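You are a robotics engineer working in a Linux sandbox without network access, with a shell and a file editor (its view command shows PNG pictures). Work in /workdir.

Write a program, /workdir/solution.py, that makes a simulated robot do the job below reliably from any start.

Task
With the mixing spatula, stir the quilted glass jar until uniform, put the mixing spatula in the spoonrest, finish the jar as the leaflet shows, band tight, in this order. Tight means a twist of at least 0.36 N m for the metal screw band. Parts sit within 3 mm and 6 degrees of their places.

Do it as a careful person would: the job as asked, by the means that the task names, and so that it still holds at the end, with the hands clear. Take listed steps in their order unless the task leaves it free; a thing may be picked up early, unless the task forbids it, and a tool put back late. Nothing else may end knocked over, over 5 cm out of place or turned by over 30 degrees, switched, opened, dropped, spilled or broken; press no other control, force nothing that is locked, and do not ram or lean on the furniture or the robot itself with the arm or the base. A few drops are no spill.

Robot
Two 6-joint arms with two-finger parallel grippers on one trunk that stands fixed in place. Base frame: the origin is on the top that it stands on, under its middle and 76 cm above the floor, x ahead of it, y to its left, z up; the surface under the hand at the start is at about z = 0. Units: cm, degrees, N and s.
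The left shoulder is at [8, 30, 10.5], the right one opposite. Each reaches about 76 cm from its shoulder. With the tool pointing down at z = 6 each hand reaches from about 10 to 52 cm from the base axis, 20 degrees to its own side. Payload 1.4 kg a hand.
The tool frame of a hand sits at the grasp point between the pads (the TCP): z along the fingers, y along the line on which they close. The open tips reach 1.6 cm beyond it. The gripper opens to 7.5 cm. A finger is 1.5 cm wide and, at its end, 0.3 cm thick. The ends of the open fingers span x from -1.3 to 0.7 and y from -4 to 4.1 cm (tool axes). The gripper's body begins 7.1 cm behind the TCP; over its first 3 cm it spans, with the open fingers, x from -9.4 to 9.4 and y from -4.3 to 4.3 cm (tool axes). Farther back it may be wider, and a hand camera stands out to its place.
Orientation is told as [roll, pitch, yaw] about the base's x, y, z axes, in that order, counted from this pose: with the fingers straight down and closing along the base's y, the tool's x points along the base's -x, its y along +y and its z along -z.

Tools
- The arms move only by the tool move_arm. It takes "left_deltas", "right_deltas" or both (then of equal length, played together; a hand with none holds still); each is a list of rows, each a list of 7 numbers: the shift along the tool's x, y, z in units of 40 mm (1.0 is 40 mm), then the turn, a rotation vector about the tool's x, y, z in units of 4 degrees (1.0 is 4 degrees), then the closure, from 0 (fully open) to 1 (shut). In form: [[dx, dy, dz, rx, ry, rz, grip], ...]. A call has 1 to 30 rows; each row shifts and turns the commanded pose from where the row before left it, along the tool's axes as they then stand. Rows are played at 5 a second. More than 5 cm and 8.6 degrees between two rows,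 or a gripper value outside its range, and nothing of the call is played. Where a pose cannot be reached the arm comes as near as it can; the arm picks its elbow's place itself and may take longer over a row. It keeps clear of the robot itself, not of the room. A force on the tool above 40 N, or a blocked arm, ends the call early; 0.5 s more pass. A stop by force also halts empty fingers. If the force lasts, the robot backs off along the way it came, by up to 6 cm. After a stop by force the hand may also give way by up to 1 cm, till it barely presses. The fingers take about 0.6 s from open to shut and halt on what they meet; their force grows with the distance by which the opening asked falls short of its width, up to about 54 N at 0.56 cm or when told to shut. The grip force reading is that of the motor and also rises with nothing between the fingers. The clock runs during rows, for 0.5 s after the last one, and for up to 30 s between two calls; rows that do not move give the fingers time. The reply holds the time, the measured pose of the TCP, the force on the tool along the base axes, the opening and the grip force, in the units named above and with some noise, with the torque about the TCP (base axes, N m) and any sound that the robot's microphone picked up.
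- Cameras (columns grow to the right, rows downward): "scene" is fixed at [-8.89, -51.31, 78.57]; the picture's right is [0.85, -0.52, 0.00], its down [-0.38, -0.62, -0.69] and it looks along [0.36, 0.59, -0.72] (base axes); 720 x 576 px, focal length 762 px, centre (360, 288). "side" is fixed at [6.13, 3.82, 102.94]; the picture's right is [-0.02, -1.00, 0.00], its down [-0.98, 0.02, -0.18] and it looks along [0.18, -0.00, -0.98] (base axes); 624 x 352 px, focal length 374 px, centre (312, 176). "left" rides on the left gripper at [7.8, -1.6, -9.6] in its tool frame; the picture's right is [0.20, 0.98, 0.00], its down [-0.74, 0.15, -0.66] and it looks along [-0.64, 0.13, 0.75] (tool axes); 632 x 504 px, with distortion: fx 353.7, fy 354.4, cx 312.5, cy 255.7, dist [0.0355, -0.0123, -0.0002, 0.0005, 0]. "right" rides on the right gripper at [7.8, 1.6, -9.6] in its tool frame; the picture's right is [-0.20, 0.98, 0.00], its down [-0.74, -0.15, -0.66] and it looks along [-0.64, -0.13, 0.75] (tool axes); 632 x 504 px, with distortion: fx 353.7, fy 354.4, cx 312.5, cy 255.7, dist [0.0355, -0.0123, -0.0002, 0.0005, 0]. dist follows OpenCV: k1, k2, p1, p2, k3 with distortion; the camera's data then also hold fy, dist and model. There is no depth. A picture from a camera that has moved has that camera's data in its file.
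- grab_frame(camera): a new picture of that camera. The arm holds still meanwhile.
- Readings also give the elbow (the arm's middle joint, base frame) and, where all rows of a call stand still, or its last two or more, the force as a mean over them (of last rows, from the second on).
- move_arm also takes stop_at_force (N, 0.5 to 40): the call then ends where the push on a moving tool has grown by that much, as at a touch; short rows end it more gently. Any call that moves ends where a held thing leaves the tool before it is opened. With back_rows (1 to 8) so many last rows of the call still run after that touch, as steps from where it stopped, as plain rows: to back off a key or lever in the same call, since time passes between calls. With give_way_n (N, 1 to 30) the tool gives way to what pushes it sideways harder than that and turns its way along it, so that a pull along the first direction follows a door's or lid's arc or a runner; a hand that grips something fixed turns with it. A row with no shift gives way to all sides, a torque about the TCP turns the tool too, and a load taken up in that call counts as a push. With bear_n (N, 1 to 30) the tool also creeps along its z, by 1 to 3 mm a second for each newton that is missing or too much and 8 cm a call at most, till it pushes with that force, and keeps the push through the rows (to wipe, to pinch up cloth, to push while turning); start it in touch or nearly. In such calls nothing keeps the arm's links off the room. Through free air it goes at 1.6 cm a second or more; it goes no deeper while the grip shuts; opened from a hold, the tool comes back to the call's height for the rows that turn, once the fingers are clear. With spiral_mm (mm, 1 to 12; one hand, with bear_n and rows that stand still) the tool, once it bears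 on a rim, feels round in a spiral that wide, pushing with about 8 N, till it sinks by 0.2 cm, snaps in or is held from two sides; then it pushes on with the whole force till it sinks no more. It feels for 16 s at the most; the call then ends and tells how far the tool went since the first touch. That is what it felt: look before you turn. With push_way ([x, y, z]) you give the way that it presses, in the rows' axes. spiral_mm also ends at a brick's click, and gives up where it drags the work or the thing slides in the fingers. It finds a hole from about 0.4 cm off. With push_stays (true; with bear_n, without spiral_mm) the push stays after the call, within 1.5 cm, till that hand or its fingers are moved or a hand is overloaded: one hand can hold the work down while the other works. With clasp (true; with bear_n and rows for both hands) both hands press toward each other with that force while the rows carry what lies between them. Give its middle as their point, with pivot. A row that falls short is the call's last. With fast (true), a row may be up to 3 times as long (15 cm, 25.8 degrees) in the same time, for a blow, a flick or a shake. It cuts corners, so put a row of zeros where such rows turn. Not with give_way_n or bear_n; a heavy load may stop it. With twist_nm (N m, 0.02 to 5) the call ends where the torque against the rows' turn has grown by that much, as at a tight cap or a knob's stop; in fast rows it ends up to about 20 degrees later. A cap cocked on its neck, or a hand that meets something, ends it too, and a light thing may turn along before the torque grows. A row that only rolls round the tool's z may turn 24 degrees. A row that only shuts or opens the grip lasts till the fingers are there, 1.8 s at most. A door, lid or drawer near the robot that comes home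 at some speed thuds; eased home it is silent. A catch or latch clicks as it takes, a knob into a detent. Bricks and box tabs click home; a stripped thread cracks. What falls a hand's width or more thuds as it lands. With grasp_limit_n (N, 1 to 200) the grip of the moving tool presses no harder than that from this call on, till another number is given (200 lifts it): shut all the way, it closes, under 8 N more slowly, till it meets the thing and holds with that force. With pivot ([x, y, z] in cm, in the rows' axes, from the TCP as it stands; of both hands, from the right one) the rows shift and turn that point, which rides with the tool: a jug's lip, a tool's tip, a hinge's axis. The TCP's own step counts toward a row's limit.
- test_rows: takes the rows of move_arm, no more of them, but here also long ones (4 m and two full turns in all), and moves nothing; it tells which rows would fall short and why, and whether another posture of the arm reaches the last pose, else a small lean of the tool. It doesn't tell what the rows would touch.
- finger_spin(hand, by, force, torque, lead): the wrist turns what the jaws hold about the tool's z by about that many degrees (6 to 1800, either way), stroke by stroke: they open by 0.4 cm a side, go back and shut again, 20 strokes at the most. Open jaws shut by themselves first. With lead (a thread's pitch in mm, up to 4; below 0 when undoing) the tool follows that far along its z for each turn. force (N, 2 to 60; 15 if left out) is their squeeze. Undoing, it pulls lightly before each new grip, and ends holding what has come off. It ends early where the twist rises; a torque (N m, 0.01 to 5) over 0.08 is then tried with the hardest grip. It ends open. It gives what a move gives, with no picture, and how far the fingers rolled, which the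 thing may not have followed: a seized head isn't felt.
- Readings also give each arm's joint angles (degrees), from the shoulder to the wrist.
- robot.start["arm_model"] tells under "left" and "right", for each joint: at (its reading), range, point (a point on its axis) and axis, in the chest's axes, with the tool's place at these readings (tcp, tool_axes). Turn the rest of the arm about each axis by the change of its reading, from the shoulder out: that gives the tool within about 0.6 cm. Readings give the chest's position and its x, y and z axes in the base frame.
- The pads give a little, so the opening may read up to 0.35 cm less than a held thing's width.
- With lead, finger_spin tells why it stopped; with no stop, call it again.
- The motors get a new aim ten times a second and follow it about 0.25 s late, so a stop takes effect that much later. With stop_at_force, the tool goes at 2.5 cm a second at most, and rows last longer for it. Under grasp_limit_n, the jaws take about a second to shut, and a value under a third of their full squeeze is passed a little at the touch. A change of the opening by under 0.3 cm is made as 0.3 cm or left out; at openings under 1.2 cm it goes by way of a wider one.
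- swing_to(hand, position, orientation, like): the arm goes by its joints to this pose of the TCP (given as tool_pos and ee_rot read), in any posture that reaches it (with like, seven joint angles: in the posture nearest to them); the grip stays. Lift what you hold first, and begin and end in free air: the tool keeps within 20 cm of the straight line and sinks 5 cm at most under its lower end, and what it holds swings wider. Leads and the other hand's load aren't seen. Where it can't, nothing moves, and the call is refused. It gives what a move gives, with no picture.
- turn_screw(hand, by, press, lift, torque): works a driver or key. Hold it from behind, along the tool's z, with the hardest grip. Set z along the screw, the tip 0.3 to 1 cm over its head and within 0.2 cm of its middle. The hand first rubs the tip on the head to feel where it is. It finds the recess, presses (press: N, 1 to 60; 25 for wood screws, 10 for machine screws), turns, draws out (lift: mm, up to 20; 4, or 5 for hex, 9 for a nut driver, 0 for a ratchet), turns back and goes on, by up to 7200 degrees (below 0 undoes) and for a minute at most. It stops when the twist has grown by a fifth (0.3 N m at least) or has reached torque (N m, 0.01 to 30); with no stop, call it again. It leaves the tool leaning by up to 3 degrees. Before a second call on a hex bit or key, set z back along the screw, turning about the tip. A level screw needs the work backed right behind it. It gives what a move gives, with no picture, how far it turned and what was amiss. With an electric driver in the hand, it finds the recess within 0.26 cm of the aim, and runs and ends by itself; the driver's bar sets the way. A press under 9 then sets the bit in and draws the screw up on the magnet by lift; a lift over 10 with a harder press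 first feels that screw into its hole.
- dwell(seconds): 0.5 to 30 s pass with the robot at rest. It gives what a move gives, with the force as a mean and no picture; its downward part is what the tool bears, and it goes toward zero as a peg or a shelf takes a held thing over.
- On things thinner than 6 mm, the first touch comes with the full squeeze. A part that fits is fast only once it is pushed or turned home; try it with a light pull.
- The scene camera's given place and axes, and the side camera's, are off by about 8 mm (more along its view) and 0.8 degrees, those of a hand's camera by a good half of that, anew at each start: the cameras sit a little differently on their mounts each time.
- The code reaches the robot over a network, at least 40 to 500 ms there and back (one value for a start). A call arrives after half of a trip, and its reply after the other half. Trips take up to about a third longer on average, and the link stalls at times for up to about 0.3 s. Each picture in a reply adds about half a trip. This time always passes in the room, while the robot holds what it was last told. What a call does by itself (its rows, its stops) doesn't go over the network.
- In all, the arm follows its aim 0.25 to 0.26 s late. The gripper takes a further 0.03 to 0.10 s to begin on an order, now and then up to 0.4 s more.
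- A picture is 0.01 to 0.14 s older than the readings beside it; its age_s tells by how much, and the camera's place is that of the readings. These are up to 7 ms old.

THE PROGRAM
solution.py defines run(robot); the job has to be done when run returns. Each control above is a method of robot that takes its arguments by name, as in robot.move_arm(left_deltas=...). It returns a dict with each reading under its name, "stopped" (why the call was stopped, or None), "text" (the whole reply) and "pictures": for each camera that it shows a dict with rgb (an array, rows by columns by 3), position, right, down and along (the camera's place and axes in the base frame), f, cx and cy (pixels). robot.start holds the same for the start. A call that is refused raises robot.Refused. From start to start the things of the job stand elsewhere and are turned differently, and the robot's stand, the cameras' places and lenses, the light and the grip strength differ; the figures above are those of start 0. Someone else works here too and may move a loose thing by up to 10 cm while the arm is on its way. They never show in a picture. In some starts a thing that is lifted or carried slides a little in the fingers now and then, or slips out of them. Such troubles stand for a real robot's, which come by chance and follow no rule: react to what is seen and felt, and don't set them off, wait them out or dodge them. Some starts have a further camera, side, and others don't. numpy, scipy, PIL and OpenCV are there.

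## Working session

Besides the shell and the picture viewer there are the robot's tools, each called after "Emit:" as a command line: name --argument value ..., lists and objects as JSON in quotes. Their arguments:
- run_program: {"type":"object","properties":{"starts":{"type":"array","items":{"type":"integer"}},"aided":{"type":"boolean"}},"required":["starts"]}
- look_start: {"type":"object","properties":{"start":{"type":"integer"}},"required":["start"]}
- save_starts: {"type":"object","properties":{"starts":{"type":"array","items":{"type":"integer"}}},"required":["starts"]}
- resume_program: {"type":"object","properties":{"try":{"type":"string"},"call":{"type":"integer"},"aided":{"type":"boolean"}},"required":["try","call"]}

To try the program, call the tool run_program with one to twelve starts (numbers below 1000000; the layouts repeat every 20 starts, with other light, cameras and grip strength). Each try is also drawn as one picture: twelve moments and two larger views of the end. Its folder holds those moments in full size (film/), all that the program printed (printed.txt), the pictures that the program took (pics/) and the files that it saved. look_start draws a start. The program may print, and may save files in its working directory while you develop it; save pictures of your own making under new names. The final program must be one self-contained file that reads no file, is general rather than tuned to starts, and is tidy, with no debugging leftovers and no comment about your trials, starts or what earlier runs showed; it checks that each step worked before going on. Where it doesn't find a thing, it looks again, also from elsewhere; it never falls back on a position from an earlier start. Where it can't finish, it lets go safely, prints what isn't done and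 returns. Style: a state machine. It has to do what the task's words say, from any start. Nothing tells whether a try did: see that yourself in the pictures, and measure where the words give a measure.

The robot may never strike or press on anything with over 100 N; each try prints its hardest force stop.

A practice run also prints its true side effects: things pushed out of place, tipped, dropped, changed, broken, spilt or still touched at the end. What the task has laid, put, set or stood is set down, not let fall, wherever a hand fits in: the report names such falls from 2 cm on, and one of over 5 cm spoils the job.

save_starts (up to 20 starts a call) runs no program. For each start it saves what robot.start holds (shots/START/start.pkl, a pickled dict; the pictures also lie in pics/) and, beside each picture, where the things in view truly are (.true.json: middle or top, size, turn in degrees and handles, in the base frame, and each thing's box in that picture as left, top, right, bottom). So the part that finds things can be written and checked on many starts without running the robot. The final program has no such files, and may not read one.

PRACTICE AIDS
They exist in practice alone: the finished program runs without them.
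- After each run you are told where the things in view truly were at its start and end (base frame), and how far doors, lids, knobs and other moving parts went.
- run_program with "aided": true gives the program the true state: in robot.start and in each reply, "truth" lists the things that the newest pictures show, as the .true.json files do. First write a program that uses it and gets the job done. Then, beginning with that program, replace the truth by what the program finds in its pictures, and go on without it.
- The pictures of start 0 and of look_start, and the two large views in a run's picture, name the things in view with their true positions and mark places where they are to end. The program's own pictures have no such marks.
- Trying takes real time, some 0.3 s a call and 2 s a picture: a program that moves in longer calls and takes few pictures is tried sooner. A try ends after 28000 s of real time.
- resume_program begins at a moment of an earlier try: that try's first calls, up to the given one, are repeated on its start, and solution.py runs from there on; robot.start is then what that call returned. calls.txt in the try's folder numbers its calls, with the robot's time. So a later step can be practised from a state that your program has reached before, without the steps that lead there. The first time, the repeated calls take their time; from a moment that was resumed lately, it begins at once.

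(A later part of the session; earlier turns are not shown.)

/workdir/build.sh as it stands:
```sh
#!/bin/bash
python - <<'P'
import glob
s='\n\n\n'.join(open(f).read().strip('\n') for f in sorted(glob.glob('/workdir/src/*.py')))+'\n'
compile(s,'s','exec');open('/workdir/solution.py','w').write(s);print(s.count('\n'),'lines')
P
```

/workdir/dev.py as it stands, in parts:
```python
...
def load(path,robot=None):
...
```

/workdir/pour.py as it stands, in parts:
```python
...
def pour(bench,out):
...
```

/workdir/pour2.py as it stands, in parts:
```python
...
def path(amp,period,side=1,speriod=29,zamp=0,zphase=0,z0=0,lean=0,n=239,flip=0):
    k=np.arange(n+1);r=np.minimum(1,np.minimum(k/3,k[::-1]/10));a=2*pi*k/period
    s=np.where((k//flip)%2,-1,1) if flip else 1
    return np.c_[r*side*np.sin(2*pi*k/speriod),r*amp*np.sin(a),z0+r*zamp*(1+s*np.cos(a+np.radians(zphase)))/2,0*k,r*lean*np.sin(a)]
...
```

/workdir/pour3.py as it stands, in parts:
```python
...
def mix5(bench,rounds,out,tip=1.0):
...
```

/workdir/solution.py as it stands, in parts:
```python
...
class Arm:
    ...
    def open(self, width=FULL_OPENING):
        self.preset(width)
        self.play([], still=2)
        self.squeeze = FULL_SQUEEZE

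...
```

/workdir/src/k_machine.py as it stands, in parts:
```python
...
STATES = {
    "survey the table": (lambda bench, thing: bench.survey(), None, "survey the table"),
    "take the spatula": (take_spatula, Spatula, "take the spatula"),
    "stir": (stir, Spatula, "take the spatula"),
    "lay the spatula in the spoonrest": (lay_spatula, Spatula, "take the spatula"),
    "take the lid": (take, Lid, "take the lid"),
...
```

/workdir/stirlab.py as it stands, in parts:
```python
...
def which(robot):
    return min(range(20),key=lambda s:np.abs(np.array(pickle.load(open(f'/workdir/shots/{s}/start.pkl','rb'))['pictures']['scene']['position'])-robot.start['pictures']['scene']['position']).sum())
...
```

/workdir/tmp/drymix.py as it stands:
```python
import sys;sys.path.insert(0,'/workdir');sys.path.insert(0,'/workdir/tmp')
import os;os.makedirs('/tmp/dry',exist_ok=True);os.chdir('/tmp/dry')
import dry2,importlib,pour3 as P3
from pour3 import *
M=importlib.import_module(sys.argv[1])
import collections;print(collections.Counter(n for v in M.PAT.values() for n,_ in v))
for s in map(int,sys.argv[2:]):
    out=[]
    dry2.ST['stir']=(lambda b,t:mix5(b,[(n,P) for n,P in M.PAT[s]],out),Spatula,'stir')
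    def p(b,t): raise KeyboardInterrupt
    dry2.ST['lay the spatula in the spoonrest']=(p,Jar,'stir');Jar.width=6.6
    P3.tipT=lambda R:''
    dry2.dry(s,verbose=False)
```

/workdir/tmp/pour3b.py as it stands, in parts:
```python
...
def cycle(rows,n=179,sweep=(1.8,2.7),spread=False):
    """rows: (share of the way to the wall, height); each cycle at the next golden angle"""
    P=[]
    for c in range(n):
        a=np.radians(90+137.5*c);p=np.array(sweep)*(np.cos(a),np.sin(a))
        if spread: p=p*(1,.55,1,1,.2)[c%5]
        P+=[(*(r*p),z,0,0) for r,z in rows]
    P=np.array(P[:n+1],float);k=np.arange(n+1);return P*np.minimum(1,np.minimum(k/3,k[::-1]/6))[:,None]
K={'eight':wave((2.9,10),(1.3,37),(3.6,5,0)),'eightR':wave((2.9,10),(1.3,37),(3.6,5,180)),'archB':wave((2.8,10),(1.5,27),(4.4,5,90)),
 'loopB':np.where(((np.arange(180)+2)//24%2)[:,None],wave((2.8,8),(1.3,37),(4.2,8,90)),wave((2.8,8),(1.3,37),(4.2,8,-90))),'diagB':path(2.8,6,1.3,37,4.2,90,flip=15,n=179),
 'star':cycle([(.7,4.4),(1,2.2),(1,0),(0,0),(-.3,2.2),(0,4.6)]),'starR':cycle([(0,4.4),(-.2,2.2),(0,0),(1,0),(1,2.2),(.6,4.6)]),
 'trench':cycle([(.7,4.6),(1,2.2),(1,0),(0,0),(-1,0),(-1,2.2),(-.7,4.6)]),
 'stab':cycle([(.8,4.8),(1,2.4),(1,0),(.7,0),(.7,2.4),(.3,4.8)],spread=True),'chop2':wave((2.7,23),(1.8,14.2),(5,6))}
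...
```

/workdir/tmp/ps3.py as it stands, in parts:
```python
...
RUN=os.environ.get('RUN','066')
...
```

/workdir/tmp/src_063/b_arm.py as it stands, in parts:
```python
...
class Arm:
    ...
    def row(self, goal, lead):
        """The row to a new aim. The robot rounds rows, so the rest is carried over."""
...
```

View /workdir/tmp/a.png

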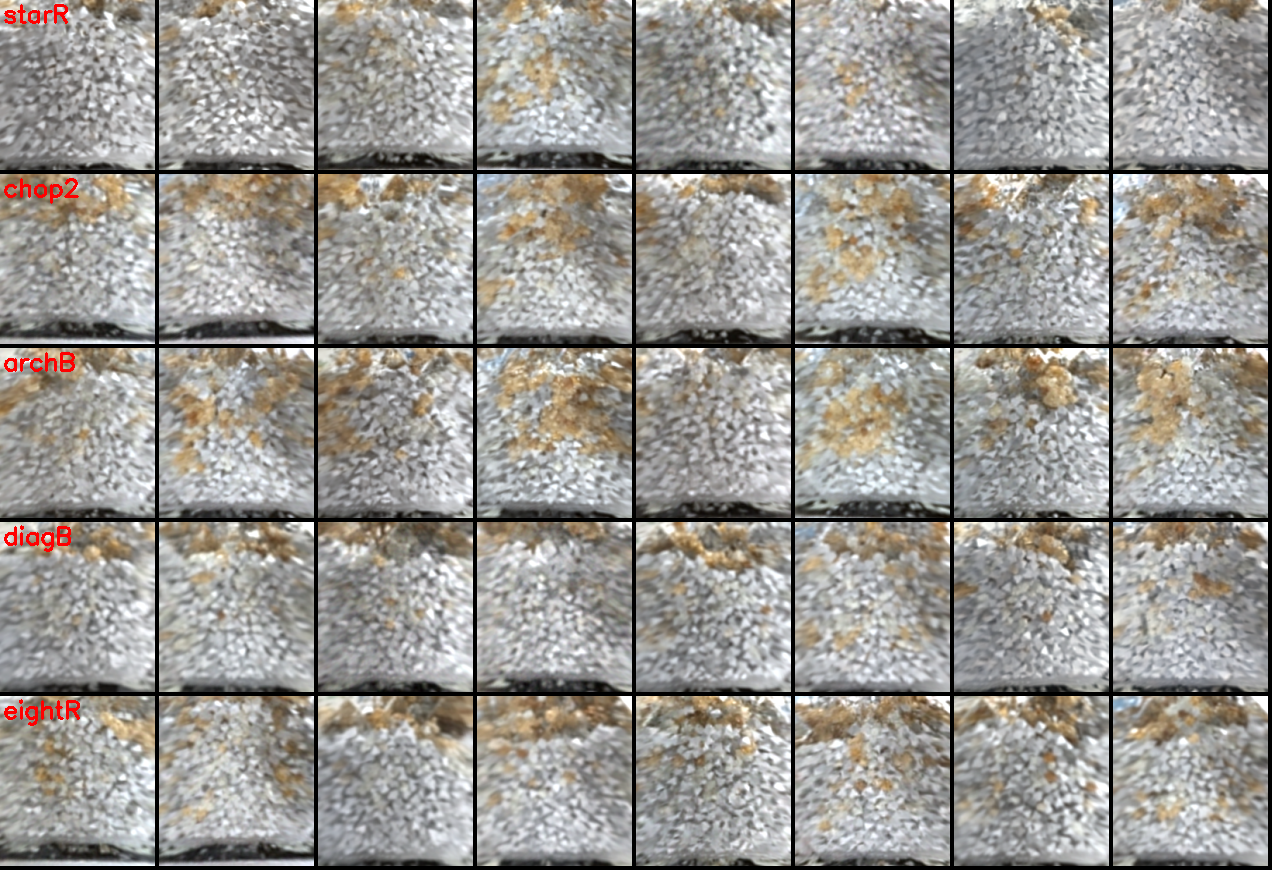

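```bash
cd /workdir && cat > tmp/pour4a.py <<'E'
import sys; sys.path[:0]=['/workdir','/workdir/tmp']
from pour3b import *
import pour as P1
K.update(high=cycle([(0,5.2),(-.2,2.6),(0,0),(1,0),(1,2.6),(.6,5.2)]),long=cycle([(-.2,4.6),(-.5,2.3),(-.35,0),(.9,0),(1.05,2.3),(.6,4.6)]),
         slant=cycle([(0,4.6),(.2,2.3),(.7,0),(1.05,0),(1,2.3),(.5,4.6)]))
SEQ=[['starR']*3,['starR','archB','starR'],['starR','starR','chop2'],['high']*3,['long']*3,['slant']*3]
PAT={s:[(n,K[n]) for n in SEQ[i//2]] for i,s in enumerate(S)}
def run(robot):
    s=which(robot);out=[];P1.keep=lambda d:pickle.dump(d,open('strip.pkl','wb'))
    STATES['stir']=(lambda b,t:mix5(b,PAT[s],out),Spatula,'lay the spatula in the spoonrest')
    STATES['take the lid']=(lambda b,t:P1.pour(b,{}),Lid,'lay the lid on')
    go(robot,until='lay the lid on',scene=False)
E
timeout 550 python tmp/drymix.py pour4a 8 11 15 2>&1 | tail -4 | cut -c1-200; sed -n 1,70p src/k_machine.py; cat tmp/ps.py; cp tmp/pour4a.py solution.py
```

```text
Counter({'starR': 14, 'high': 6, 'long': 6, 'slant': 6, 'archB': 2, 'chop2': 2})
8 {} t 298 calls 74 stir/hands -0.4@attempt:34
11 {} t 300 calls 75 stir/hands -0.4@attempt:34
15 {} t 300 calls 74 stir/hands -0.3@attempt:34
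# ---------------------------------------------------------------- the state machine

TRIES = 4

# state: (step, its thing, the state to go to if it fails); if it works, the next one follows.
STATES = {
    "survey the table": (lambda bench, thing: bench.survey(), None, "survey the table"),
    "take the spatula": (take_spatula, Spatula, "take the spatula"),
    "stir": (stir, Spatula, "take the spatula"),
    "lay the spatula in the spoonrest": (lay_spatula, Spatula, "take the spatula"),
    "take the lid": (take, Lid, "take the lid"),
    "lay the lid on": (lay_lid, Lid, "take the lid"),
    "centre the lid": (centre_lid, Lid, "centre the lid"),
    "take the band": (take, Band, "take the band"),
    "start the band": (start_band, Band, "centre the lid"),
    "tighten the band": (tighten_band, Band, "tighten the band"),
    "take the label": (take_label, Label, "take the label"),
    "stick the label on": (stick_label, Label, "take the label"),
    "smooth the label": (smooth_label, Label, "smooth the label"),
    "take the collar": (take, Collar, "take the collar"),
    "fit the collar": (fit_collar, Collar, "take the collar"),
    "seat the collar": (seat_collar, Collar, "seat the collar"),
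    "take the scoop": (take, Scoop, "take the scoop"),
    "stand the scoop in its ear": (stand_in_ear, Scoop, "take the scoop"),
    "take the vial": (take, Vial, "take the vial"),
    "stand the vial in its ear": (stand_in_ear, Vial, "take the vial"),
}
ORDER = [*STATES, "done"]


def attempt(action, *arguments):
    """Whether an action worked; if not, say why."""
    try:
        action(*arguments)
    except StepFailed as failure:
        print(f"  {failure}")
        return False
    return True


def work(bench, state):
    """Run the states from one on; gives the state at which it ends."""
    failures = dict.fromkeys(STATES, 0)
    while state != "done":
        step, thing, fallback = STATES[state]
        bench.tries = failures[state]
        if attempt(step, bench, thing):
            state = ORDER[ORDER.index(state) + 1]
            continue
        for arm in bench.arms:
            attempt(back_away, arm)
        failures[state] += 1
        if failures[state] == TRIES:
            break
        state = fallback
    return state


def finish(bench, state):
    for arm in bench.arms:
        if arm.held:
            attempt(put_back, bench, arm)
        attempt(bench.park, arm)
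    undone = bench.flaws + ORDER[ORDER.index(state):-1]
    print("Not done: " + "; ".join(undone) if undone else "The jar is finished.")


def run(robot):
    bench = Bench(robot)
    finish(bench, work(bench, ORDER[0]))
import sys;sys.path.insert(0,'/workdir')
from meas import *
run=sys.argv[1];rows=[]
for s in sys.argv[2:]:
    d=pickle.load(open(f'/workdir/runs/{run}_start{s}/pour.pkl','rb'));H=260
    f=lambda i:cv2.resize(np.ascontiguousarray(i),(i.shape[1]*H//i.shape[0],H),interpolation=cv2.INTER_AREA)
    ims=[f(d['walls'][-1][200:]),f(d['top']),f(d['tilts'][0][120:]),f(d['strip'][1][60:380,80:480])];cv2.putText(ims[0],s,(3,22),0,.8,(255,0,0),2);rows.append(ims)
row(rows)
```

Emit:
run_program --starts '[1,2,3,4,6,7,8,10,11,13,15,17]' --aided true

```text
start 1: the program ran to its end; ended at 547 s after 205 calls; force stops 0; side effects: spilled 79 ml or g; scrub jar is still touched; something was spilt; picture: runs/068_start1/film.png
truly, at the start (base frame, cm): mixing spatula middle [25.9, -13.3, 0.3], turned -12.0 degrees; quilted glass jar middle [31.1, 5.1, 5.1], turned -90.0 degrees; spoonrest inside top [42.0, -7.5, 0.4], turned -90.0 degrees; flat metal lid middle [21.4, 16.1, 2.1], turned -90.0 degrees; round scrub label middle [43.2, 30.9, 3.9], turned -91.0 degrees; jar collar middle [41.8, 12.6, 1.7], turned -91.0 degrees; small wooden scoop middle [46.4, 24.5, 4.5], turned -91.0 degrees; essential oil vial middle [46.3, 19.0, 3.6], turned -91.0 degrees; metal screw band middle [28.5, 24.9, 0.8], turned -60.0 degrees; jar finishing board middle [42.7, 20.0, 2.0], turned -91.0 degrees; lid middle [33.5, 41.5, 7.5], turned -80.0 degrees; vanilla cap middle [26.0, 34.5, 9.8], turned -78.0 degrees; medium measuring spoon middle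 [30.9, -25.0, 0.6], turned 7.0 degrees; small measuring spoon middle [29.1, -29.9, 0.5], turned -2.0 degrees; lavender oil bottle middle [33.5, 41.5, 4.0], turned -80.0 degrees; vanilla extract bottle middle [26.0, 34.5, 5.1], turned -78.0 degrees
truly, at the end (base frame, cm): mixing spatula middle [41.8, -7.5, 0.7], turned 88.0 degrees; quilted glass jar middle [43.0, 28.9, 10.3], turned -47.0 degrees; spoonrest inside top [42.0, -7.5, 0.4], turned -90.0 degrees; flat metal lid middle [21.4, 16.1, 2.1], turned -90.0 degrees; round scrub label middle [43.2, 30.9, 3.9], turned -91.0 degrees; jar collar middle [41.8, 12.6, 1.7], turned -91.0 degrees; small wooden scoop middle [46.4, 24.5, 4.5], turned -91.0 degrees; essential oil vial middle [46.3, 19.0, 3.6], turned -91.0 degrees; metal screw band middle [28.5, 24.9, 0.8], turned -60.0 degrees; medium measuring spoon middle [30.9, -25.0, 0.6], turned 7.0 degrees; small measuring spoon middle [29.1, -29.9, 0.5], turned -2.0 degrees; jar finishing board middle [42.7, 20.0, 2.0], turned -91.0 degrees; lid middle [33.5, 41.5, 7.5], turned -80.0 degrees; brown sugar tub lid middle [48.5, 43.5, 7.2], turned -76.0 degrees; vanilla cap middle [26.0, 34.5, 9.8], turned -78.0 degrees; large measuring spoon middle [31.5, -4.2, 0.9], turned 20.0 degrees
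truly, parts that move: kitchen scale tare button slides from 0 (shut) to 2 (open) mm: -0 at the start, -0 to -0 on the way, -0 at the end
until 205

start 2: the program ran to its end; ended at 551 s after 204 calls; force stops 0; side effects: spilled 79 ml or g; scrub jar is still touched; something was spilt; picture: runs/068_start2/film.png
truly, at the start (base frame, cm): mixing spatula middle [17.6, -14.3, 0.3], turned -10.0 degrees; quilted glass jar middle [31.1, 5.1, 5.1], turned -90.0 degrees; spoonrest inside top [42.0, -7.5, 0.4], turned -90.0 degrees; flat metal lid middle [20.5, 13.7, 2.1], turned -82.0 degrees; round scrub label middle [43.4, 30.4, 3.9], turned -90.0 degrees; jar collar middle [42.2, 12.1, 1.7], turned -90.0 degrees; small wooden scoop middle [46.6, 24.0, 4.5], turned -90.0 degrees; essential oil vial middle [46.6, 18.5, 3.6], turned -90.0 degrees; metal screw band middle [28.5, 24.9, 0.8], turned -60.0 degrees; jar finishing board middle [43.0, 19.5, 2.0], turned -90.0 degrees; lid middle [33.5, 41.5, 7.5], turned -80.0 degrees; vanilla cap middle [26.0, 34.5, 9.8], turned -78.0 degrees; medium measuring spoon middle [30.9, -25.0, 0.6], turned 7.0 degrees; small measuring spoon middle [29.1, -29.9, 0.5], turned -2.0 degrees; lavender oil bottle middle [33.5, 41.5, 4.0], turned -80.0 degrees; vanilla extract bottle middle [26.0, 34.5, 5.1], turned -78.0 degrees
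truly, at the end (base frame, cm): mixing spatula middle [41.8, -7.0, 0.7], turned 90.0 degrees; quilted glass jar middle [42.4, 28.4, 11.0], turned -47.0 degrees; spoonrest inside top [42.0, -7.5, 0.4], turned -90.0 degrees; flat metal lid middle [20.5, 13.7, 2.1], turned -82.0 degrees; round scrub label middle [43.4, 30.4, 3.9], turned -90.0 degrees; jar collar middle [42.2, 12.1, 1.7], turned -90.0 degrees; small wooden scoop middle [46.6, 24.0, 4.5], turned -90.0 degrees; essential oil vial middle [46.6, 18.5, 3.6], turned -90.0 degrees; metal screw band middle [28.5, 24.9, 0.8], turned -60.0 degrees; medium measuring spoon middle [30.9, -25.0, 0.6], turned 7.0 degrees; small measuring spoon middle [29.1, -29.9, 0.5], turned -2.0 degrees; jar finishing board middle [43.0, 19.5, 2.0], turned -90.0 degrees; lid middle [33.5, 41.5, 7.5], turned -80.0 degrees; vanilla cap middle [26.0, 34.5, 9.8], turned -78.0 degrees; large measuring spoon middle [31.5, -4.2, 0.9], turned 20.0 degrees; spoonrest middle [42.0, -7.5, 0.6], turned -90.0 degrees
truly, parts that move: kitchen scale tare button slides from 0 (shut) to 2 (open) mm: -0 at the start, -0 to -0 on the way, -0 at the end
until 204

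start 3: the program ran to its end; ended at 506 s after 207 calls; force stops 0; side effects: spilled 79 ml or g; scrub jar is still touched; something was spilt; picture: runs/068_start3/film.png
truly, at the start (base frame, cm): mixing spatula middle [28.2, -18.2, 0.3], turned 1.0 degrees; quilted glass jar middle [31.1, 5.1, 5.1], turned -90.0 degrees; spoonrest inside top [42.0, -7.5, 0.4], turned -90.0 degrees; flat metal lid middle [22.7, 14.5, 2.1], turned -71.0 degrees; round scrub label middle [43.4, 30.4, 3.9], turned -90.0 degrees; jar collar middle [42.2, 12.1, 1.7], turned -90.0 degrees; small wooden scoop middle [46.6, 24.0, 4.5], turned -90.0 degrees; essential oil vial middle [46.6, 18.5, 3.6], turned -90.0 degrees; metal screw band middle [28.5, 24.9, 0.8], turned -60.0 degrees; jar finishing board middle [43.0, 19.5, 2.0], turned -90.0 degrees; lid middle [33.5, 41.5, 7.5], turned -80.0 degrees; vanilla cap middle [26.0, 34.5, 9.8], turned -78.0 degrees; medium measuring spoon middle [30.9, -25.0, 0.6], turned 7.0 degrees; small measuring spoon middle [29.1, -29.9, 0.5], turned -2.0 degrees; lavender oil bottle middle [33.5, 41.5, 4.0], turned -80.0 degrees; vanilla extract bottle middle [26.0, 34.5, 5.1], turned -78.0 degrees
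truly, at the end (base frame, cm): mixing spatula middle [42.1, -7.5, 0.7], turned 90.0 degrees; quilted glass jar middle [42.3, 28.5, 11.9], turned -48.0 degrees; spoonrest inside top [42.0, -7.5, 0.4], turned -90.0 degrees; flat metal lid middle [22.7, 14.5, 2.1], turned -71.0 degrees; round scrub label middle [43.4, 30.4, 3.9], turned -90.0 degrees; jar collar middle [42.2, 12.1, 1.7], turned -90.0 degrees; small wooden scoop middle [46.6, 24.0, 4.5], turned -90.0 degrees; essential oil vial middle [46.6, 18.5, 3.6], turned -90.0 degrees; metal screw band middle [28.5, 24.9, 0.8], turned -60.0 degrees; medium measuring spoon middle [30.9, -25.0, 0.6], turned 7.0 degrees; small measuring spoon middle [29.1, -29.9, 0.5], turned -2.0 degrees; jar finishing board middle [43.0, 19.5, 2.0], turned -90.0 degrees; large measuring spoon middle [31.5, -4.2, 0.9], turned 20.0 degrees; lid middle [33.5, 41.5, 7.5], turned -80.0 degrees; vanilla cap middle [26.0, 34.5, 9.8], turned -78.0 degrees; brown sugar tub lid middle [48.5, 43.5, 7.2], turned -76.0 degrees
truly, parts that move: kitchen scale tare button slides from 0 (shut) to 2 (open) mm: -0 at the start, -0 to -0 on the way, -0 at the end
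until 207

start 4: the program ran to its end; ended at 509 s after 205 calls; force stops 0; side effects: spilled 79 ml or g; scrub jar is still touched; something was spilt; picture: runs/068_start4/film.png
truly, at the start (base frame, cm): mixing spatula middle [27.0, -16.6, 0.3], turned -18.0 degrees; quilted glass jar middle [31.1, 5.1, 5.1], turned -90.0 degrees; spoonrest inside top [42.0, -7.5, 0.4], turned -90.0 degrees; flat metal lid middle [21.3, 15.0, 2.1], turned -87.0 degrees; round scrub label middle [43.4, 30.4, 3.9], turned -90.0 degrees; jar collar middle [42.2, 12.1, 1.7], turned -90.0 degrees; small wooden scoop middle [46.6, 24.0, 4.5], turned -90.0 degrees; essential oil vial middle [46.6, 18.5, 3.6], turned -90.0 degrees; metal screw band middle [28.5, 24.9, 0.8], turned -60.0 degrees; jar finishing board middle [43.0, 19.5, 2.0], turned -90.0 degrees; lid middle [33.5, 41.5, 7.5], turned -80.0 degrees; vanilla cap middle [26.0, 34.5, 9.8], turned -78.0 degrees; medium measuring spoon middle [30.9, -25.0, 0.6], turned 7.0 degrees; small measuring spoon middle [29.1, -29.9, 0.5], turned -2.0 degrees; lavender oil bottle middle [33.5, 41.5, 4.0], turned -80.0 degrees; vanilla extract bottle middle [26.0, 34.5, 5.1], turned -78.0 degrees
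truly, at the end (base frame, cm): mixing spatula middle [41.6, -7.9, 0.7], turned 89.0 degrees; quilted glass jar middle [42.9, 28.7, 11.1], turned -47.0 degrees; spoonrest inside top [42.0, -7.5, 0.4], turned -90.0 degrees; flat metal lid middle [21.3, 15.0, 2.1], turned -87.0 degrees; round scrub label middle [43.4, 30.4, 3.9], turned -90.0 degrees; jar collar middle [42.2, 12.1, 1.7], turned -90.0 degrees; small wooden scoop middle [46.6, 24.0, 4.5], turned -90.0 degrees; essential oil vial middle [46.6, 18.5, 3.6], turned -90.0 degrees; metal screw band middle [28.5, 24.9, 0.8], turned -60.0 degrees; medium measuring spoon middle [30.9, -25.0, 0.6], turned 7.0 degrees; small measuring spoon middle [29.1, -29.9, 0.5], turned -2.0 degrees; jar finishing board middle [43.0, 19.5, 2.0], turned -90.0 degrees; lid middle [33.5, 41.5, 7.5], turned -80.0 degrees; vanilla cap middle [26.0, 34.5, 9.8], turned -78.0 degrees; large measuring spoon middle [31.5, -4.2, 0.9], turned 20.0 degrees; brown sugar tub lid middle [48.5, 43.5, 7.2], turned -76.0 degrees
truly, parts that move: kitchen scale tare button slides from 0 (shut) to 2 (open) mm: -0 at the start, -0 to -0 on the way, -0 at the end
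until 205

start 6: the program ran to its end; ended at 559 s after 205 calls; force stops 0; side effects: spilled 79 ml or g; scrub jar is still touched; something was spilt; picture: runs/068_start6/film.png
truly, at the start (base frame, cm): mixing spatula middle [26.5, -16.3, 0.3], turned -25.0 degrees; quilted glass jar middle [31.1, 5.1, 5.1], turned -90.0 degrees; spoonrest inside top [42.0, -7.5, 0.4], turned -90.0 degrees; flat metal lid middle [23.9, 15.5, 2.1], turned -83.0 degrees; round scrub label middle [43.4, 30.4, 3.9], turned -90.0 degrees; jar collar middle [42.2, 12.1, 1.7], turned -90.0 degrees; small wooden scoop middle [46.6, 24.0, 4.5], turned -90.0 degrees; essential oil vial middle [46.6, 18.5, 3.6], turned -90.0 degrees; metal screw band middle [28.5, 24.9, 0.8], turned -60.0 degrees; jar finishing board middle [43.0, 19.5, 2.0], turned -90.0 degrees; lid middle [33.5, 41.5, 7.5], turned -80.0 degrees; vanilla cap middle [26.0, 34.5, 9.8], turned -78.0 degrees; medium measuring spoon middle [30.9, -25.0, 0.6], turned 7.0 degrees; small measuring spoon middle [29.1, -29.9, 0.5], turned -2.0 degrees; lavender oil bottle middle [33.5, 41.5, 4.0], turned -80.0 degrees; vanilla extract bottle middle [26.0, 34.5, 5.1], turned -78.0 degrees
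truly, at the end (base frame, cm): mixing spatula middle [42.2, -7.9, 0.8], turned 93.0 degrees; quilted glass jar middle [42.6, 28.7, 10.6], turned -46.0 degrees; spoonrest inside top [42.0, -7.5, 0.4], turned -90.0 degrees; flat metal lid middle [23.9, 15.5, 2.1], turned -83.0 degrees; round scrub label middle [43.4, 30.4, 3.9], turned -90.0 degrees; jar collar middle [42.2, 12.1, 1.7], turned -90.0 degrees; small wooden scoop middle [46.6, 24.0, 4.5], turned -90.0 degrees; essential oil vial middle [46.6, 18.5, 3.6], turned -90.0 degrees; metal screw band middle [28.5, 24.9, 0.8], turned -60.0 degrees; medium measuring spoon middle [30.9, -25.0, 0.6], turned 7.0 degrees; small measuring spoon middle [29.1, -29.9, 0.5], turned -2.0 degrees; jar finishing board middle [43.0, 19.5, 2.0], turned -90.0 degrees; lid middle [33.5, 41.5, 7.5], turned -80.0 degrees; vanilla cap middle [26.0, 34.5, 9.8], turned -78.0 degrees; brown sugar tub lid middle [48.5, 43.5, 7.2], turned -76.0 degrees; lavender oil bottle middle [33.5, 41.5, 4.0], turned -80.0 degrees
truly, parts that move: kitchen scale tare button slides from 0 (shut) to 2 (open) mm: -0 at the start, -0 to -0 on the way, -0 at the end
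until 205

start 7: the program ran to its end; ended at 509 s after 204 calls; force stops 0; side effects: spilled 80 ml or g; scrub jar is still touched; something was spilt; picture: runs/068_start7/film.png
truly, at the start (base frame, cm): mixing spatula middle [19.8, -16.6, 0.3], turned -2.0 degrees; quilted glass jar middle [31.1, 5.1, 5.1], turned -90.0 degrees; spoonrest inside top [42.0, -7.5, 0.4], turned -90.0 degrees; flat metal lid middle [25.3, 15.3, 2.1], turned -90.0 degrees; round scrub label middle [43.1, 29.9, 3.9], turned -91.0 degrees; jar collar middle [41.7, 11.6, 1.7], turned -91.0 degrees; small wooden scoop middle [46.2, 23.4, 4.5], turned -91.0 degrees; essential oil vial middle [46.2, 17.9, 3.6], turned -91.0 degrees; metal screw band middle [28.5, 24.9, 0.8], turned -60.0 degrees; jar finishing board middle [42.6, 19.0, 2.0], turned -91.0 degrees; lid middle [33.5, 41.5, 7.5], turned -80.0 degrees; vanilla cap middle [26.0, 34.5, 9.8], turned -78.0 degrees; medium measuring spoon middle [30.9, -25.0, 0.6], turned 7.0 degrees; small measuring spoon middle [29.1, -29.9, 0.5], turned -2.0 degrees; lavender oil bottle middle [33.5, 41.5, 4.0], turned -80.0 degrees; vanilla extract bottle middle [26.0, 34.5, 5.1], turned -78.0 degrees
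truly, at the end (base frame, cm): mixing spatula middle [42.0, -7.4, 0.7], turned 91.0 degrees; quilted glass jar middle [42.4, 28.8, 11.2], turned -46.0 degrees; spoonrest inside top [42.0, -7.5, 0.4], turned -90.0 degrees; flat metal lid middle [25.3, 15.3, 2.1], turned -90.0 degrees; round scrub label middle [43.1, 29.9, 3.9], turned -91.0 degrees; jar collar middle [41.7, 11.6, 1.7], turned -91.0 degrees; small wooden scoop middle [46.2, 23.4, 4.5], turned -91.0 degrees; essential oil vial middle [46.2, 17.9, 3.6], turned -91.0 degrees; metal screw band middle [28.5, 24.9, 0.8], turned -60.0 degrees; medium measuring spoon middle [30.9, -25.0, 0.6], turned 7.0 degrees; small measuring spoon middle [29.1, -29.9, 0.5], turned -2.0 degrees; jar finishing board middle [42.6, 19.0, 2.0], turned -91.0 degrees; lid middle [33.5, 41.5, 7.5], turned -80.0 degrees; vanilla cap middle [26.0, 34.5, 9.8], turned -78.0 degrees; brown sugar tub lid middle [48.5, 43.5, 7.2], turned -76.0 degrees; large measuring spoon middle [31.5, -4.2, 0.9], turned 20.0 degrees
truly, parts that move: kitchen scale tare button slides from 0 (shut) to 2 (open) mm: -0 at the start, -0 to -0 on the way, -0 at the end
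until 204

start 8: the program ran to its end; ended at 569 s after 206 calls; force stops 0; side effects: spilled 79 ml or g; scrub jar is still touched; something was spilt; picture: runs/068_start8/film.png
truly, at the start (base frame, cm): mixing spatula middle [24.7, -13.4, 0.3], turned -8.0 degrees; quilted glass jar middle [31.1, 5.1, 5.1], turned -90.0 degrees; spoonrest inside top [42.0, -7.5, 0.4], turned -90.0 degrees; flat metal lid middle [26.0, 14.8, 2.1], turned -86.0 degrees; round scrub label middle [42.6, 30.9, 3.9], turned -88.0 degrees; jar collar middle [41.9, 12.6, 1.7], turned -88.0 degrees; small wooden scoop middle [46.0, 24.6, 4.5], turned -88.0 degrees; essential oil vial middle [46.1, 19.1, 3.6], turned -88.0 degrees; metal screw band middle [28.5, 24.9, 0.8], turned -60.0 degrees; jar finishing board middle [42.5, 20.0, 2.0], turned -88.0 degrees; lid middle [33.5, 41.5, 7.5], turned -80.0 degrees; vanilla cap middle [26.0, 34.5, 9.8], turned -78.0 degrees; medium measuring spoon middle [30.9, -25.0, 0.6], turned 7.0 degrees; small measuring spoon middle [29.1, -29.9, 0.5], turned -2.0 degrees; lavender oil bottle middle [33.5, 41.5, 4.0], turned -80.0 degrees; vanilla extract bottle middle [26.0, 34.5, 5.1], turned -78.0 degrees
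truly, at the end (base frame, cm): mixing spatula middle [41.9, -7.1, 0.7], turned 89.0 degrees; quilted glass jar middle [42.4, 28.7, 11.3], turned -45.0 degrees; spoonrest inside top [42.0, -7.5, 0.4], turned -90.0 degrees; flat metal lid middle [26.0, 14.8, 2.1], turned -86.0 degrees; round scrub label middle [42.6, 30.9, 3.9], turned -88.0 degrees; jar collar middle [41.9, 12.6, 1.7], turned -88.0 degrees; small wooden scoop middle [46.0, 24.6, 4.5], turned -88.0 degrees; essential oil vial middle [46.1, 19.1, 3.6], turned -88.0 degrees; metal screw band middle [28.5, 24.9, 0.8], turned -60.0 degrees; medium measuring spoon middle [30.9, -25.0, 0.6], turned 7.0 degrees; small measuring spoon middle [29.1, -29.9, 0.5], turned -2.0 degrees; jar finishing board middle [42.5, 20.0, 2.0], turned -88.0 degrees; vanilla cap middle [26.0, 34.5, 9.8], turned -78.0 degrees; large measuring spoon middle [31.5, -4.2, 0.9], turned 20.0 degrees; brown sugar tub lid middle [48.5, 43.5, 7.2], turned -76.0 degrees; lavender oil bottle middle [33.5, 41.5, 4.0], turned -80.0 degrees
truly, parts that move: kitchen scale tare button slides from 0 (shut) to 2 (open) mm: -0 at the start, -0 to -0 on the way, -0 at the end
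until 206

start 10: the program ran to its end; ended at 526 s after 212 calls; force stops 0; side effects: spilled 79 ml or g; scrub jar is still touched; something was spilt; picture: runs/068_start10/film.png
truly, at the start (base frame, cm): mixing spatula middle [16.6, -14.0, 0.3], turned 7.0 degrees; quilted glass jar middle [31.1, 5.1, 5.1], turned -90.0 degrees; spoonrest inside top [42.0, -7.5, 0.4], turned -90.0 degrees; flat metal lid middle [24.9, 15.5, 2.1], turned -89.0 degrees; round scrub label middle [43.4, 30.4, 3.9], turned -90.0 degrees; jar collar middle [42.2, 12.1, 1.7], turned -90.0 degrees; small wooden scoop middle [46.6, 24.0, 4.5], turned -90.0 degrees; essential oil vial middle [46.6, 18.5, 3.6], turned -90.0 degrees; metal screw band middle [28.5, 24.9, 0.8], turned -60.0 degrees; jar finishing board middle [43.0, 19.5, 2.0], turned -90.0 degrees; lid middle [33.5, 41.5, 7.5], turned -80.0 degrees; vanilla cap middle [26.0, 34.5, 9.8], turned -78.0 degrees; medium measuring spoon middle [30.9, -25.0, 0.6], turned 7.0 degrees; small measuring spoon middle [29.1, -29.9, 0.5], turned -2.0 degrees; lavender oil bottle middle [33.5, 41.5, 4.0], turned -80.0 degrees; vanilla extract bottle middle [26.0, 34.5, 5.1], turned -78.0 degrees
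truly, at the end (base frame, cm): mixing spatula middle [41.9, -7.4, 0.7], turned 90.0 degrees; quilted glass jar middle [42.3, 28.5, 11.7], turned -49.0 degrees; spoonrest inside top [42.0, -7.5, 0.4], turned -90.0 degrees; flat metal lid middle [24.9, 15.5, 2.1], turned -89.0 degrees; round scrub label middle [43.4, 30.4, 3.9], turned -90.0 degrees; jar collar middle [42.2, 12.1, 1.7], turned -90.0 degrees; small wooden scoop middle [46.6, 24.0, 4.5], turned -90.0 degrees; essential oil vial middle [46.6, 18.5, 3.6], turned -90.0 degrees; metal screw band middle [28.5, 24.9, 0.8], turned -60.0 degrees; medium measuring spoon middle [30.9, -25.0, 0.6], turned 7.0 degrees; small measuring spoon middle [29.1, -29.9, 0.5], turned -2.0 degrees; jar finishing board middle [43.0, 19.5, 2.0], turned -90.0 degrees; lid middle [33.5, 41.5, 7.5], turned -80.0 degrees; vanilla cap middle [26.0, 34.5, 9.8], turned -78.0 degrees; large measuring spoon middle [31.5, -4.2, 0.9], turned 20.0 degrees; brown sugar tub lid middle [48.5, 43.5, 7.2], turned -76.0 degrees
truly, parts that move: kitchen scale tare button slides from 0 (shut) to 2 (open) mm: -0 at the start, -0 to -0 on the way, -0 at the end
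until 212

start 11: the program ran to its end; ended at 643 s after 240 calls; force stops 0; side effects: spilled 79 ml or g; scrub jar is still touched; something was spilt; picture: runs/068_start11/film.png
truly, at the start (base frame, cm): mixing spatula middle [24.7, -19.0, 0.3], turned 3.0 degrees; quilted glass jar middle [31.1, 5.1, 5.1], turned -90.0 degrees; spoonrest inside top [42.0, -7.5, 0.4], turned -90.0 degrees; flat metal lid middle [20.4, 13.9, 2.1], turned -101.0 degrees; round scrub label middle [43.4, 30.4, 3.9], turned -90.0 degrees; jar collar middle [42.2, 12.1, 1.7], turned -90.0 degrees; small wooden scoop middle [46.6, 24.0, 4.5], turned -90.0 degrees; essential oil vial middle [46.6, 18.5, 3.6], turned -90.0 degrees; metal screw band middle [28.5, 24.9, 0.8], turned -60.0 degrees; jar finishing board middle [43.0, 19.5, 2.0], turned -90.0 degrees; lid middle [33.5, 41.5, 7.5], turned -80.0 degrees; vanilla cap middle [26.0, 34.5, 9.8], turned -78.0 degrees; medium measuring spoon middle [30.9, -25.0, 0.6], turned 7.0 degrees; small measuring spoon middle [29.1, -29.9, 0.5], turned -2.0 degrees; lavender oil bottle middle [33.5, 41.5, 4.0], turned -80.0 degrees; vanilla extract bottle middle [26.0, 34.5, 5.1], turned -78.0 degrees
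truly, at the end (base frame, cm): mixing spatula middle [41.9, -7.0, 0.7], turned 88.0 degrees; quilted glass jar middle [42.4, 28.9, 10.8], turned -45.0 degrees; spoonrest inside top [42.0, -7.5, 0.4], turned -90.0 degrees; flat metal lid middle [20.4, 13.9, 2.1], turned -101.0 degrees; round scrub label middle [43.4, 30.4, 3.9], turned -90.0 degrees; jar collar middle [42.2, 12.1, 1.7], turned -90.0 degrees; small wooden scoop middle [46.6, 24.0, 4.5], turned -90.0 degrees; essential oil vial middle [46.6, 18.5, 3.6], turned -90.0 degrees; metal screw band middle [28.5, 24.9, 0.8], turned -60.0 degrees; medium measuring spoon middle [30.9, -25.0, 0.6], turned 7.0 degrees; small measuring spoon middle [29.1, -29.9, 0.5], turned -2.0 degrees; jar finishing board middle [43.0, 19.5, 2.0], turned -90.0 degrees; lid middle [33.5, 41.5, 7.5], turned -80.0 degrees; vanilla cap middle [26.0, 34.5, 9.8], turned -78.0 degrees; lavender oil bottle middle [33.5, 41.5, 4.0], turned -80.0 degrees; large measuring spoon middle [31.5, -4.2, 0.9], turned 20.0 degrees
truly, parts that move: kitchen scale tare button slides from 0 (shut) to 2 (open) mm: -0 at the start, -0 to -0 on the way, -0 at the end
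until 240

start 13: the program ran to its end; ended at 522 s after 205 calls; force stops 0; side effects: spilled 79 ml or g; scrub jar is still touched; something was spilt; picture: runs/068_start13/film.png
truly, at the start (base frame, cm): mixing spatula middle [25.8, -16.3, 0.3], turned 2.0 degrees; quilted glass jar middle [31.1, 5.1, 5.1], turned -90.0 degrees; spoonrest inside top [42.0, -7.5, 0.4], turned -90.0 degrees; flat metal lid middle [25.6, 14.4, 2.1], turned -93.0 degrees; round scrub label middle [43.4, 30.4, 3.9], turned -90.0 degrees; jar collar middle [42.2, 12.1, 1.7], turned -90.0 degrees; small wooden scoop middle [46.6, 24.0, 4.5], turned -90.0 degrees; essential oil vial middle [46.6, 18.5, 3.6], turned -90.0 degrees; metal screw band middle [28.5, 24.9, 0.8], turned -60.0 degrees; jar finishing board middle [43.0, 19.5, 2.0], turned -90.0 degrees; lid middle [33.5, 41.5, 7.5], turned -80.0 degrees; vanilla cap middle [26.0, 34.5, 9.8], turned -78.0 degrees; medium measuring spoon middle [30.9, -25.0, 0.6], turned 7.0 degrees; lavender oil bottle middle [33.5, 41.5, 4.0], turned -80.0 degrees; small measuring spoon middle [29.1, -29.9, 0.5], turned -2.0 degrees; vanilla extract bottle middle [26.0, 34.5, 5.1], turned -78.0 degrees
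truly, at the end (base frame, cm): mixing spatula middle [42.0, -7.2, 0.7], turned 91.0 degrees; quilted glass jar middle [42.4, 28.4, 12.7], turned -46.0 degrees; spoonrest inside top [42.0, -7.5, 0.4], turned -90.0 degrees; flat metal lid middle [25.6, 14.4, 2.1], turned -93.0 degrees; round scrub label middle [43.4, 30.4, 3.9], turned -90.0 degrees; jar collar middle [42.2, 12.1, 1.7], turned -90.0 degrees; small wooden scoop middle [46.6, 24.0, 4.5], turned -90.0 degrees; essential oil vial middle [46.6, 18.5, 3.6], turned -90.0 degrees; metal screw band middle [28.5, 24.9, 0.8], turned -60.0 degrees; medium measuring spoon middle [30.9, -25.0, 0.6], turned 7.0 degrees; small measuring spoon middle [29.1, -29.9, 0.5], turned -2.0 degrees; large measuring spoon middle [31.5, -4.2, 0.9], turned 20.0 degrees; jar finishing board middle [43.0, 19.5, 2.0], turned -90.0 degrees; lid middle [33.5, 41.5, 7.5], turned -80.0 degrees; vanilla cap middle [26.0, 34.5, 9.8], turned -78.0 degrees; spoonrest middle [42.0, -7.5, 0.6], turned -90.0 degrees
truly, parts that move: kitchen scale tare button slides from 0 (shut) to 2 (open) mm: -0 at the start, -0 to -0 on the way, -0 at the end
until 205

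start 15: the program ran to its end; ended at 512 s after 206 calls; force stops 0; side effects: spilled 79 ml or g; scrub jar is still touched; something was spilt; picture: runs/068_start15/film.png
truly, at the start (base frame, cm): mixing spatula middle [22.6, -16.6, 0.3], turned -19.0 degrees; quilted glass jar middle [31.1, 5.1, 5.1], turned -90.0 degrees; spoonrest inside top [42.0, -7.5, 0.4], turned -90.0 degrees; flat metal lid middle [25.3, 14.9, 2.1], turned -106.0 degrees; round scrub label middle [43.4, 30.4, 3.9], turned -90.0 degrees; jar collar middle [42.2, 12.1, 1.7], turned -90.0 degrees; small wooden scoop middle [46.6, 24.0, 4.5], turned -90.0 degrees; essential oil vial middle [46.6, 18.5, 3.6], turned -90.0 degrees; metal screw band middle [28.5, 24.9, 0.8], turned -60.0 degrees; jar finishing board middle [43.0, 19.5, 2.0], turned -90.0 degrees; lid middle [33.5, 41.5, 7.5], turned -80.0 degrees; vanilla cap middle [26.0, 34.5, 9.8], turned -78.0 degrees; medium measuring spoon middle [30.9, -25.0, 0.6], turned 7.0 degrees; small measuring spoon middle [29.1, -29.9, 0.5], turned -2.0 degrees; lavender oil bottle middle [33.5, 41.5, 4.0], turned -80.0 degrees; vanilla extract bottle middle [26.0, 34.5, 5.1], turned -78.0 degrees
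truly, at the end (base frame, cm): mixing spatula middle [41.6, -7.9, 0.7], turned 89.0 degrees; quilted glass jar middle [42.5, 28.7, 10.7], turned -47.0 degrees; spoonrest inside top [42.0, -7.5, 0.4], turned -90.0 degrees; flat metal lid middle [25.3, 14.9, 2.1], turned -106.0 degrees; round scrub label middle [43.4, 30.4, 3.9], turned -90.0 degrees; jar collar middle [42.2, 12.1, 1.7], turned -90.0 degrees; small wooden scoop middle [46.6, 24.0, 4.5], turned -90.0 degrees; essential oil vial middle [46.6, 18.5, 3.6], turned -90.0 degrees; metal screw band middle [28.5, 24.9, 0.8], turned -60.0 degrees; medium measuring spoon middle [30.9, -25.0, 0.6], turned 7.0 degrees; small measuring spoon middle [29.1, -29.9, 0.5], turned -2.0 degrees; jar finishing board middle [43.0, 19.5, 2.0], turned -90.0 degrees; lid middle [33.5, 41.5, 7.5], turned -80.0 degrees; vanilla cap middle [26.0, 34.5, 9.8], turned -78.0 degrees; large measuring spoon middle [31.5, -4.2, 0.9], turned 20.0 degrees; lavender oil bottle middle [33.5, 41.5, 4.0], turned -80.0 degrees
truly, parts that move: kitchen scale tare button slides from 0 (shut) to 2 (open) mm: -0 at the start, -0 to -0 on the way, -0 at the end
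until 206

start 17: the program ran to its end; ended at 581 s after 231 calls; force stops 0; side effects: spilled 80 ml or g; scrub jar is still touched; something was spilt; picture: runs/068_start17/film.png
truly, at the start (base frame, cm): mixing spatula middle [18.4, -19.3, 0.3], turned 0.0 degrees; quilted glass jar middle [31.1, 5.1, 5.1], turned -90.0 degrees; spoonrest inside top [42.0, -7.5, 0.4], turned -90.0 degrees; flat metal lid middle [22.0, 14.5, 2.1], turned -95.0 degrees; round scrub label middle [43.4, 30.4, 3.9], turned -90.0 degrees; jar collar middle [42.2, 12.1, 1.7], turned -90.0 degrees; small wooden scoop middle [46.6, 24.0, 4.5], turned -90.0 degrees; essential oil vial middle [46.6, 18.5, 3.6], turned -90.0 degrees; metal screw band middle [28.5, 24.9, 0.8], turned -60.0 degrees; jar finishing board middle [43.0, 19.5, 2.0], turned -90.0 degrees; lid middle [33.5, 41.5, 7.5], turned -80.0 degrees; vanilla cap middle [26.0, 34.5, 9.8], turned -78.0 degrees; medium measuring spoon middle [30.9, -25.0, 0.6], turned 7.0 degrees; small measuring spoon middle [29.1, -29.9, 0.5], turned -2.0 degrees; lavender oil bottle middle [33.5, 41.5, 4.0], turned -80.0 degrees; vanilla extract bottle middle [26.0, 34.5, 5.1], turned -78.0 degrees
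truly, at the end (base frame, cm): mixing spatula middle [41.9, -7.3, 0.7], turned 89.0 degrees; quilted glass jar middle [42.2, 28.8, 11.2], turned -48.0 degrees; spoonrest inside top [42.0, -7.5, 0.4], turned -90.0 degrees; flat metal lid middle [22.0, 14.5, 2.1], turned -95.0 degrees; round scrub label middle [43.4, 30.4, 3.9], turned -90.0 degrees; jar collar middle [42.2, 12.1, 1.7], turned -90.0 degrees; small wooden scoop middle [46.6, 24.0, 4.5], turned -90.0 degrees; essential oil vial middle [46.6, 18.5, 3.6], turned -90.0 degrees; metal screw band middle [28.5, 24.9, 0.8], turned -60.0 degrees; medium measuring spoon middle [30.9, -25.0, 0.6], turned 7.0 degrees; small measuring spoon middle [29.1, -29.9, 0.5], turned -2.0 degrees; jar finishing board middle [43.0, 19.5, 2.0], turned -90.0 degrees; vanilla cap middle [26.0, 34.5, 9.8], turned -78.0 degrees; brown sugar tub lid middle [48.5, 43.5, 7.2], turned -76.0 degrees; large measuring spoon middle [31.5, -4.2, 0.9], turned 20.0 degrees; lavender oil bottle middle [33.5, 41.5, 4.0], turned -80.0 degrees
truly, parts that move: kitchen scale tare button slides from 0 (shut) to 2 (open) mm: -0 at the start, -0 to -0 on the way, -0 at the end
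! take the spatula 68  the spatula is no longer where it was
until 231
```

```bash
cd /workdir && ./build.sh; RUN=068 python tmp/ps3.py | cut -c1-250; cat > tmp/ps5.py <<'E'
import sys,os;os.environ.setdefault('RUN','068');sys.path.insert(0,'/workdir/tmp')
from ps3 import *
H=210
def f(i):
    i=np.float32(i);i=np.uint8(np.clip(i*200/np.percentile(i,85,axis=(0,1)),0,255));return cv2.resize(i,(i.shape[1]*H//i.shape[0],H),interpolation=cv2.INTER_AREA)
rows=[]
for s in sys.argv[1:]:
    L=pickle.load(open(f'/workdir/runs/{RUN}_start{s}/pour.pkl','rb'));d=pickle.load(open(f'/workdir/runs/{RUN}_start{s}/strip.pkl','rb'))
    ims=[f(L[-1]['top'][30:-30,30:-30]),f(L[-1]['sides'][1][30:]),f(np.ascontiguousarray(d['tilts'][0][120:])),f(d['strip'][1][60:380,80:480])]
    cv2.putText(ims[0],s+' '+L[-2]['name']+' '+L[-1]['name'],(3,22),0,.6,(255,0,0),2);rows.append(ims)
row(rows)
E
python tmp/ps5.py 1 2 3 4 6 7; cp tmp/a.png tmp/b.png; python tmp/ps5.py 8 10 11 13 15 17
```

```text
1915 lines
starR    top 0.15 sd 0.13 wall [0.02 0.02 0.  ] | 1/0:0.74/3.48 1/1:0.87/3.43 1/2:0.77/2.44 2/0:0.25/1.83 2/1:0.25/2.96 2/2:0.39/3.91 3/0:0.5/2.15 3/2:0.61/3.03 4/0:0.48/1.82 4/2:0.63/4.92 6/0:0.76/0.93 6/1:0.6/4.12 7/0:0.6/1.4 7/1:0.66/1.02
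high     top 0.12 sd 0.09 wall [0.03 0.01 0.  ] | 10/0:0.6/2.17 10/1:0.55/1.83 10/2:0.64/1.68 8/0:0.37/3.04 8/1:0.36/3.74 8/2:0.38/4.57
long     top 0.17 sd 0.14 wall [0.04 0.01 0.  ] | 11/0:0.63/1.43 11/1:0.58/4.15 11/2:0.5/8.5 13/0:0.36/3.47 13/1:0.31/4.16 13/2:0.29/3.24
slant    top 0.21 sd 0.19 wall [0.02 0.02 0.  ] | 15/0:0.51/5.12 15/1:0.6/6.27 15/2:0.61/6.39 17/0:0.78/2.32 17/1:0.75/1.81 17/2:0.8/2.19
archB    top 0.16 sd 0.13 wall [0.25 0.08 0.  ] | 3/1:0.71/1.58 4/1:0.74/6.27
chop2    top 0.19 sd 0.12 wall [0.19 0.05 0.  ] | 6/2:0.37/10.9 7/2:0.43/5.87
```

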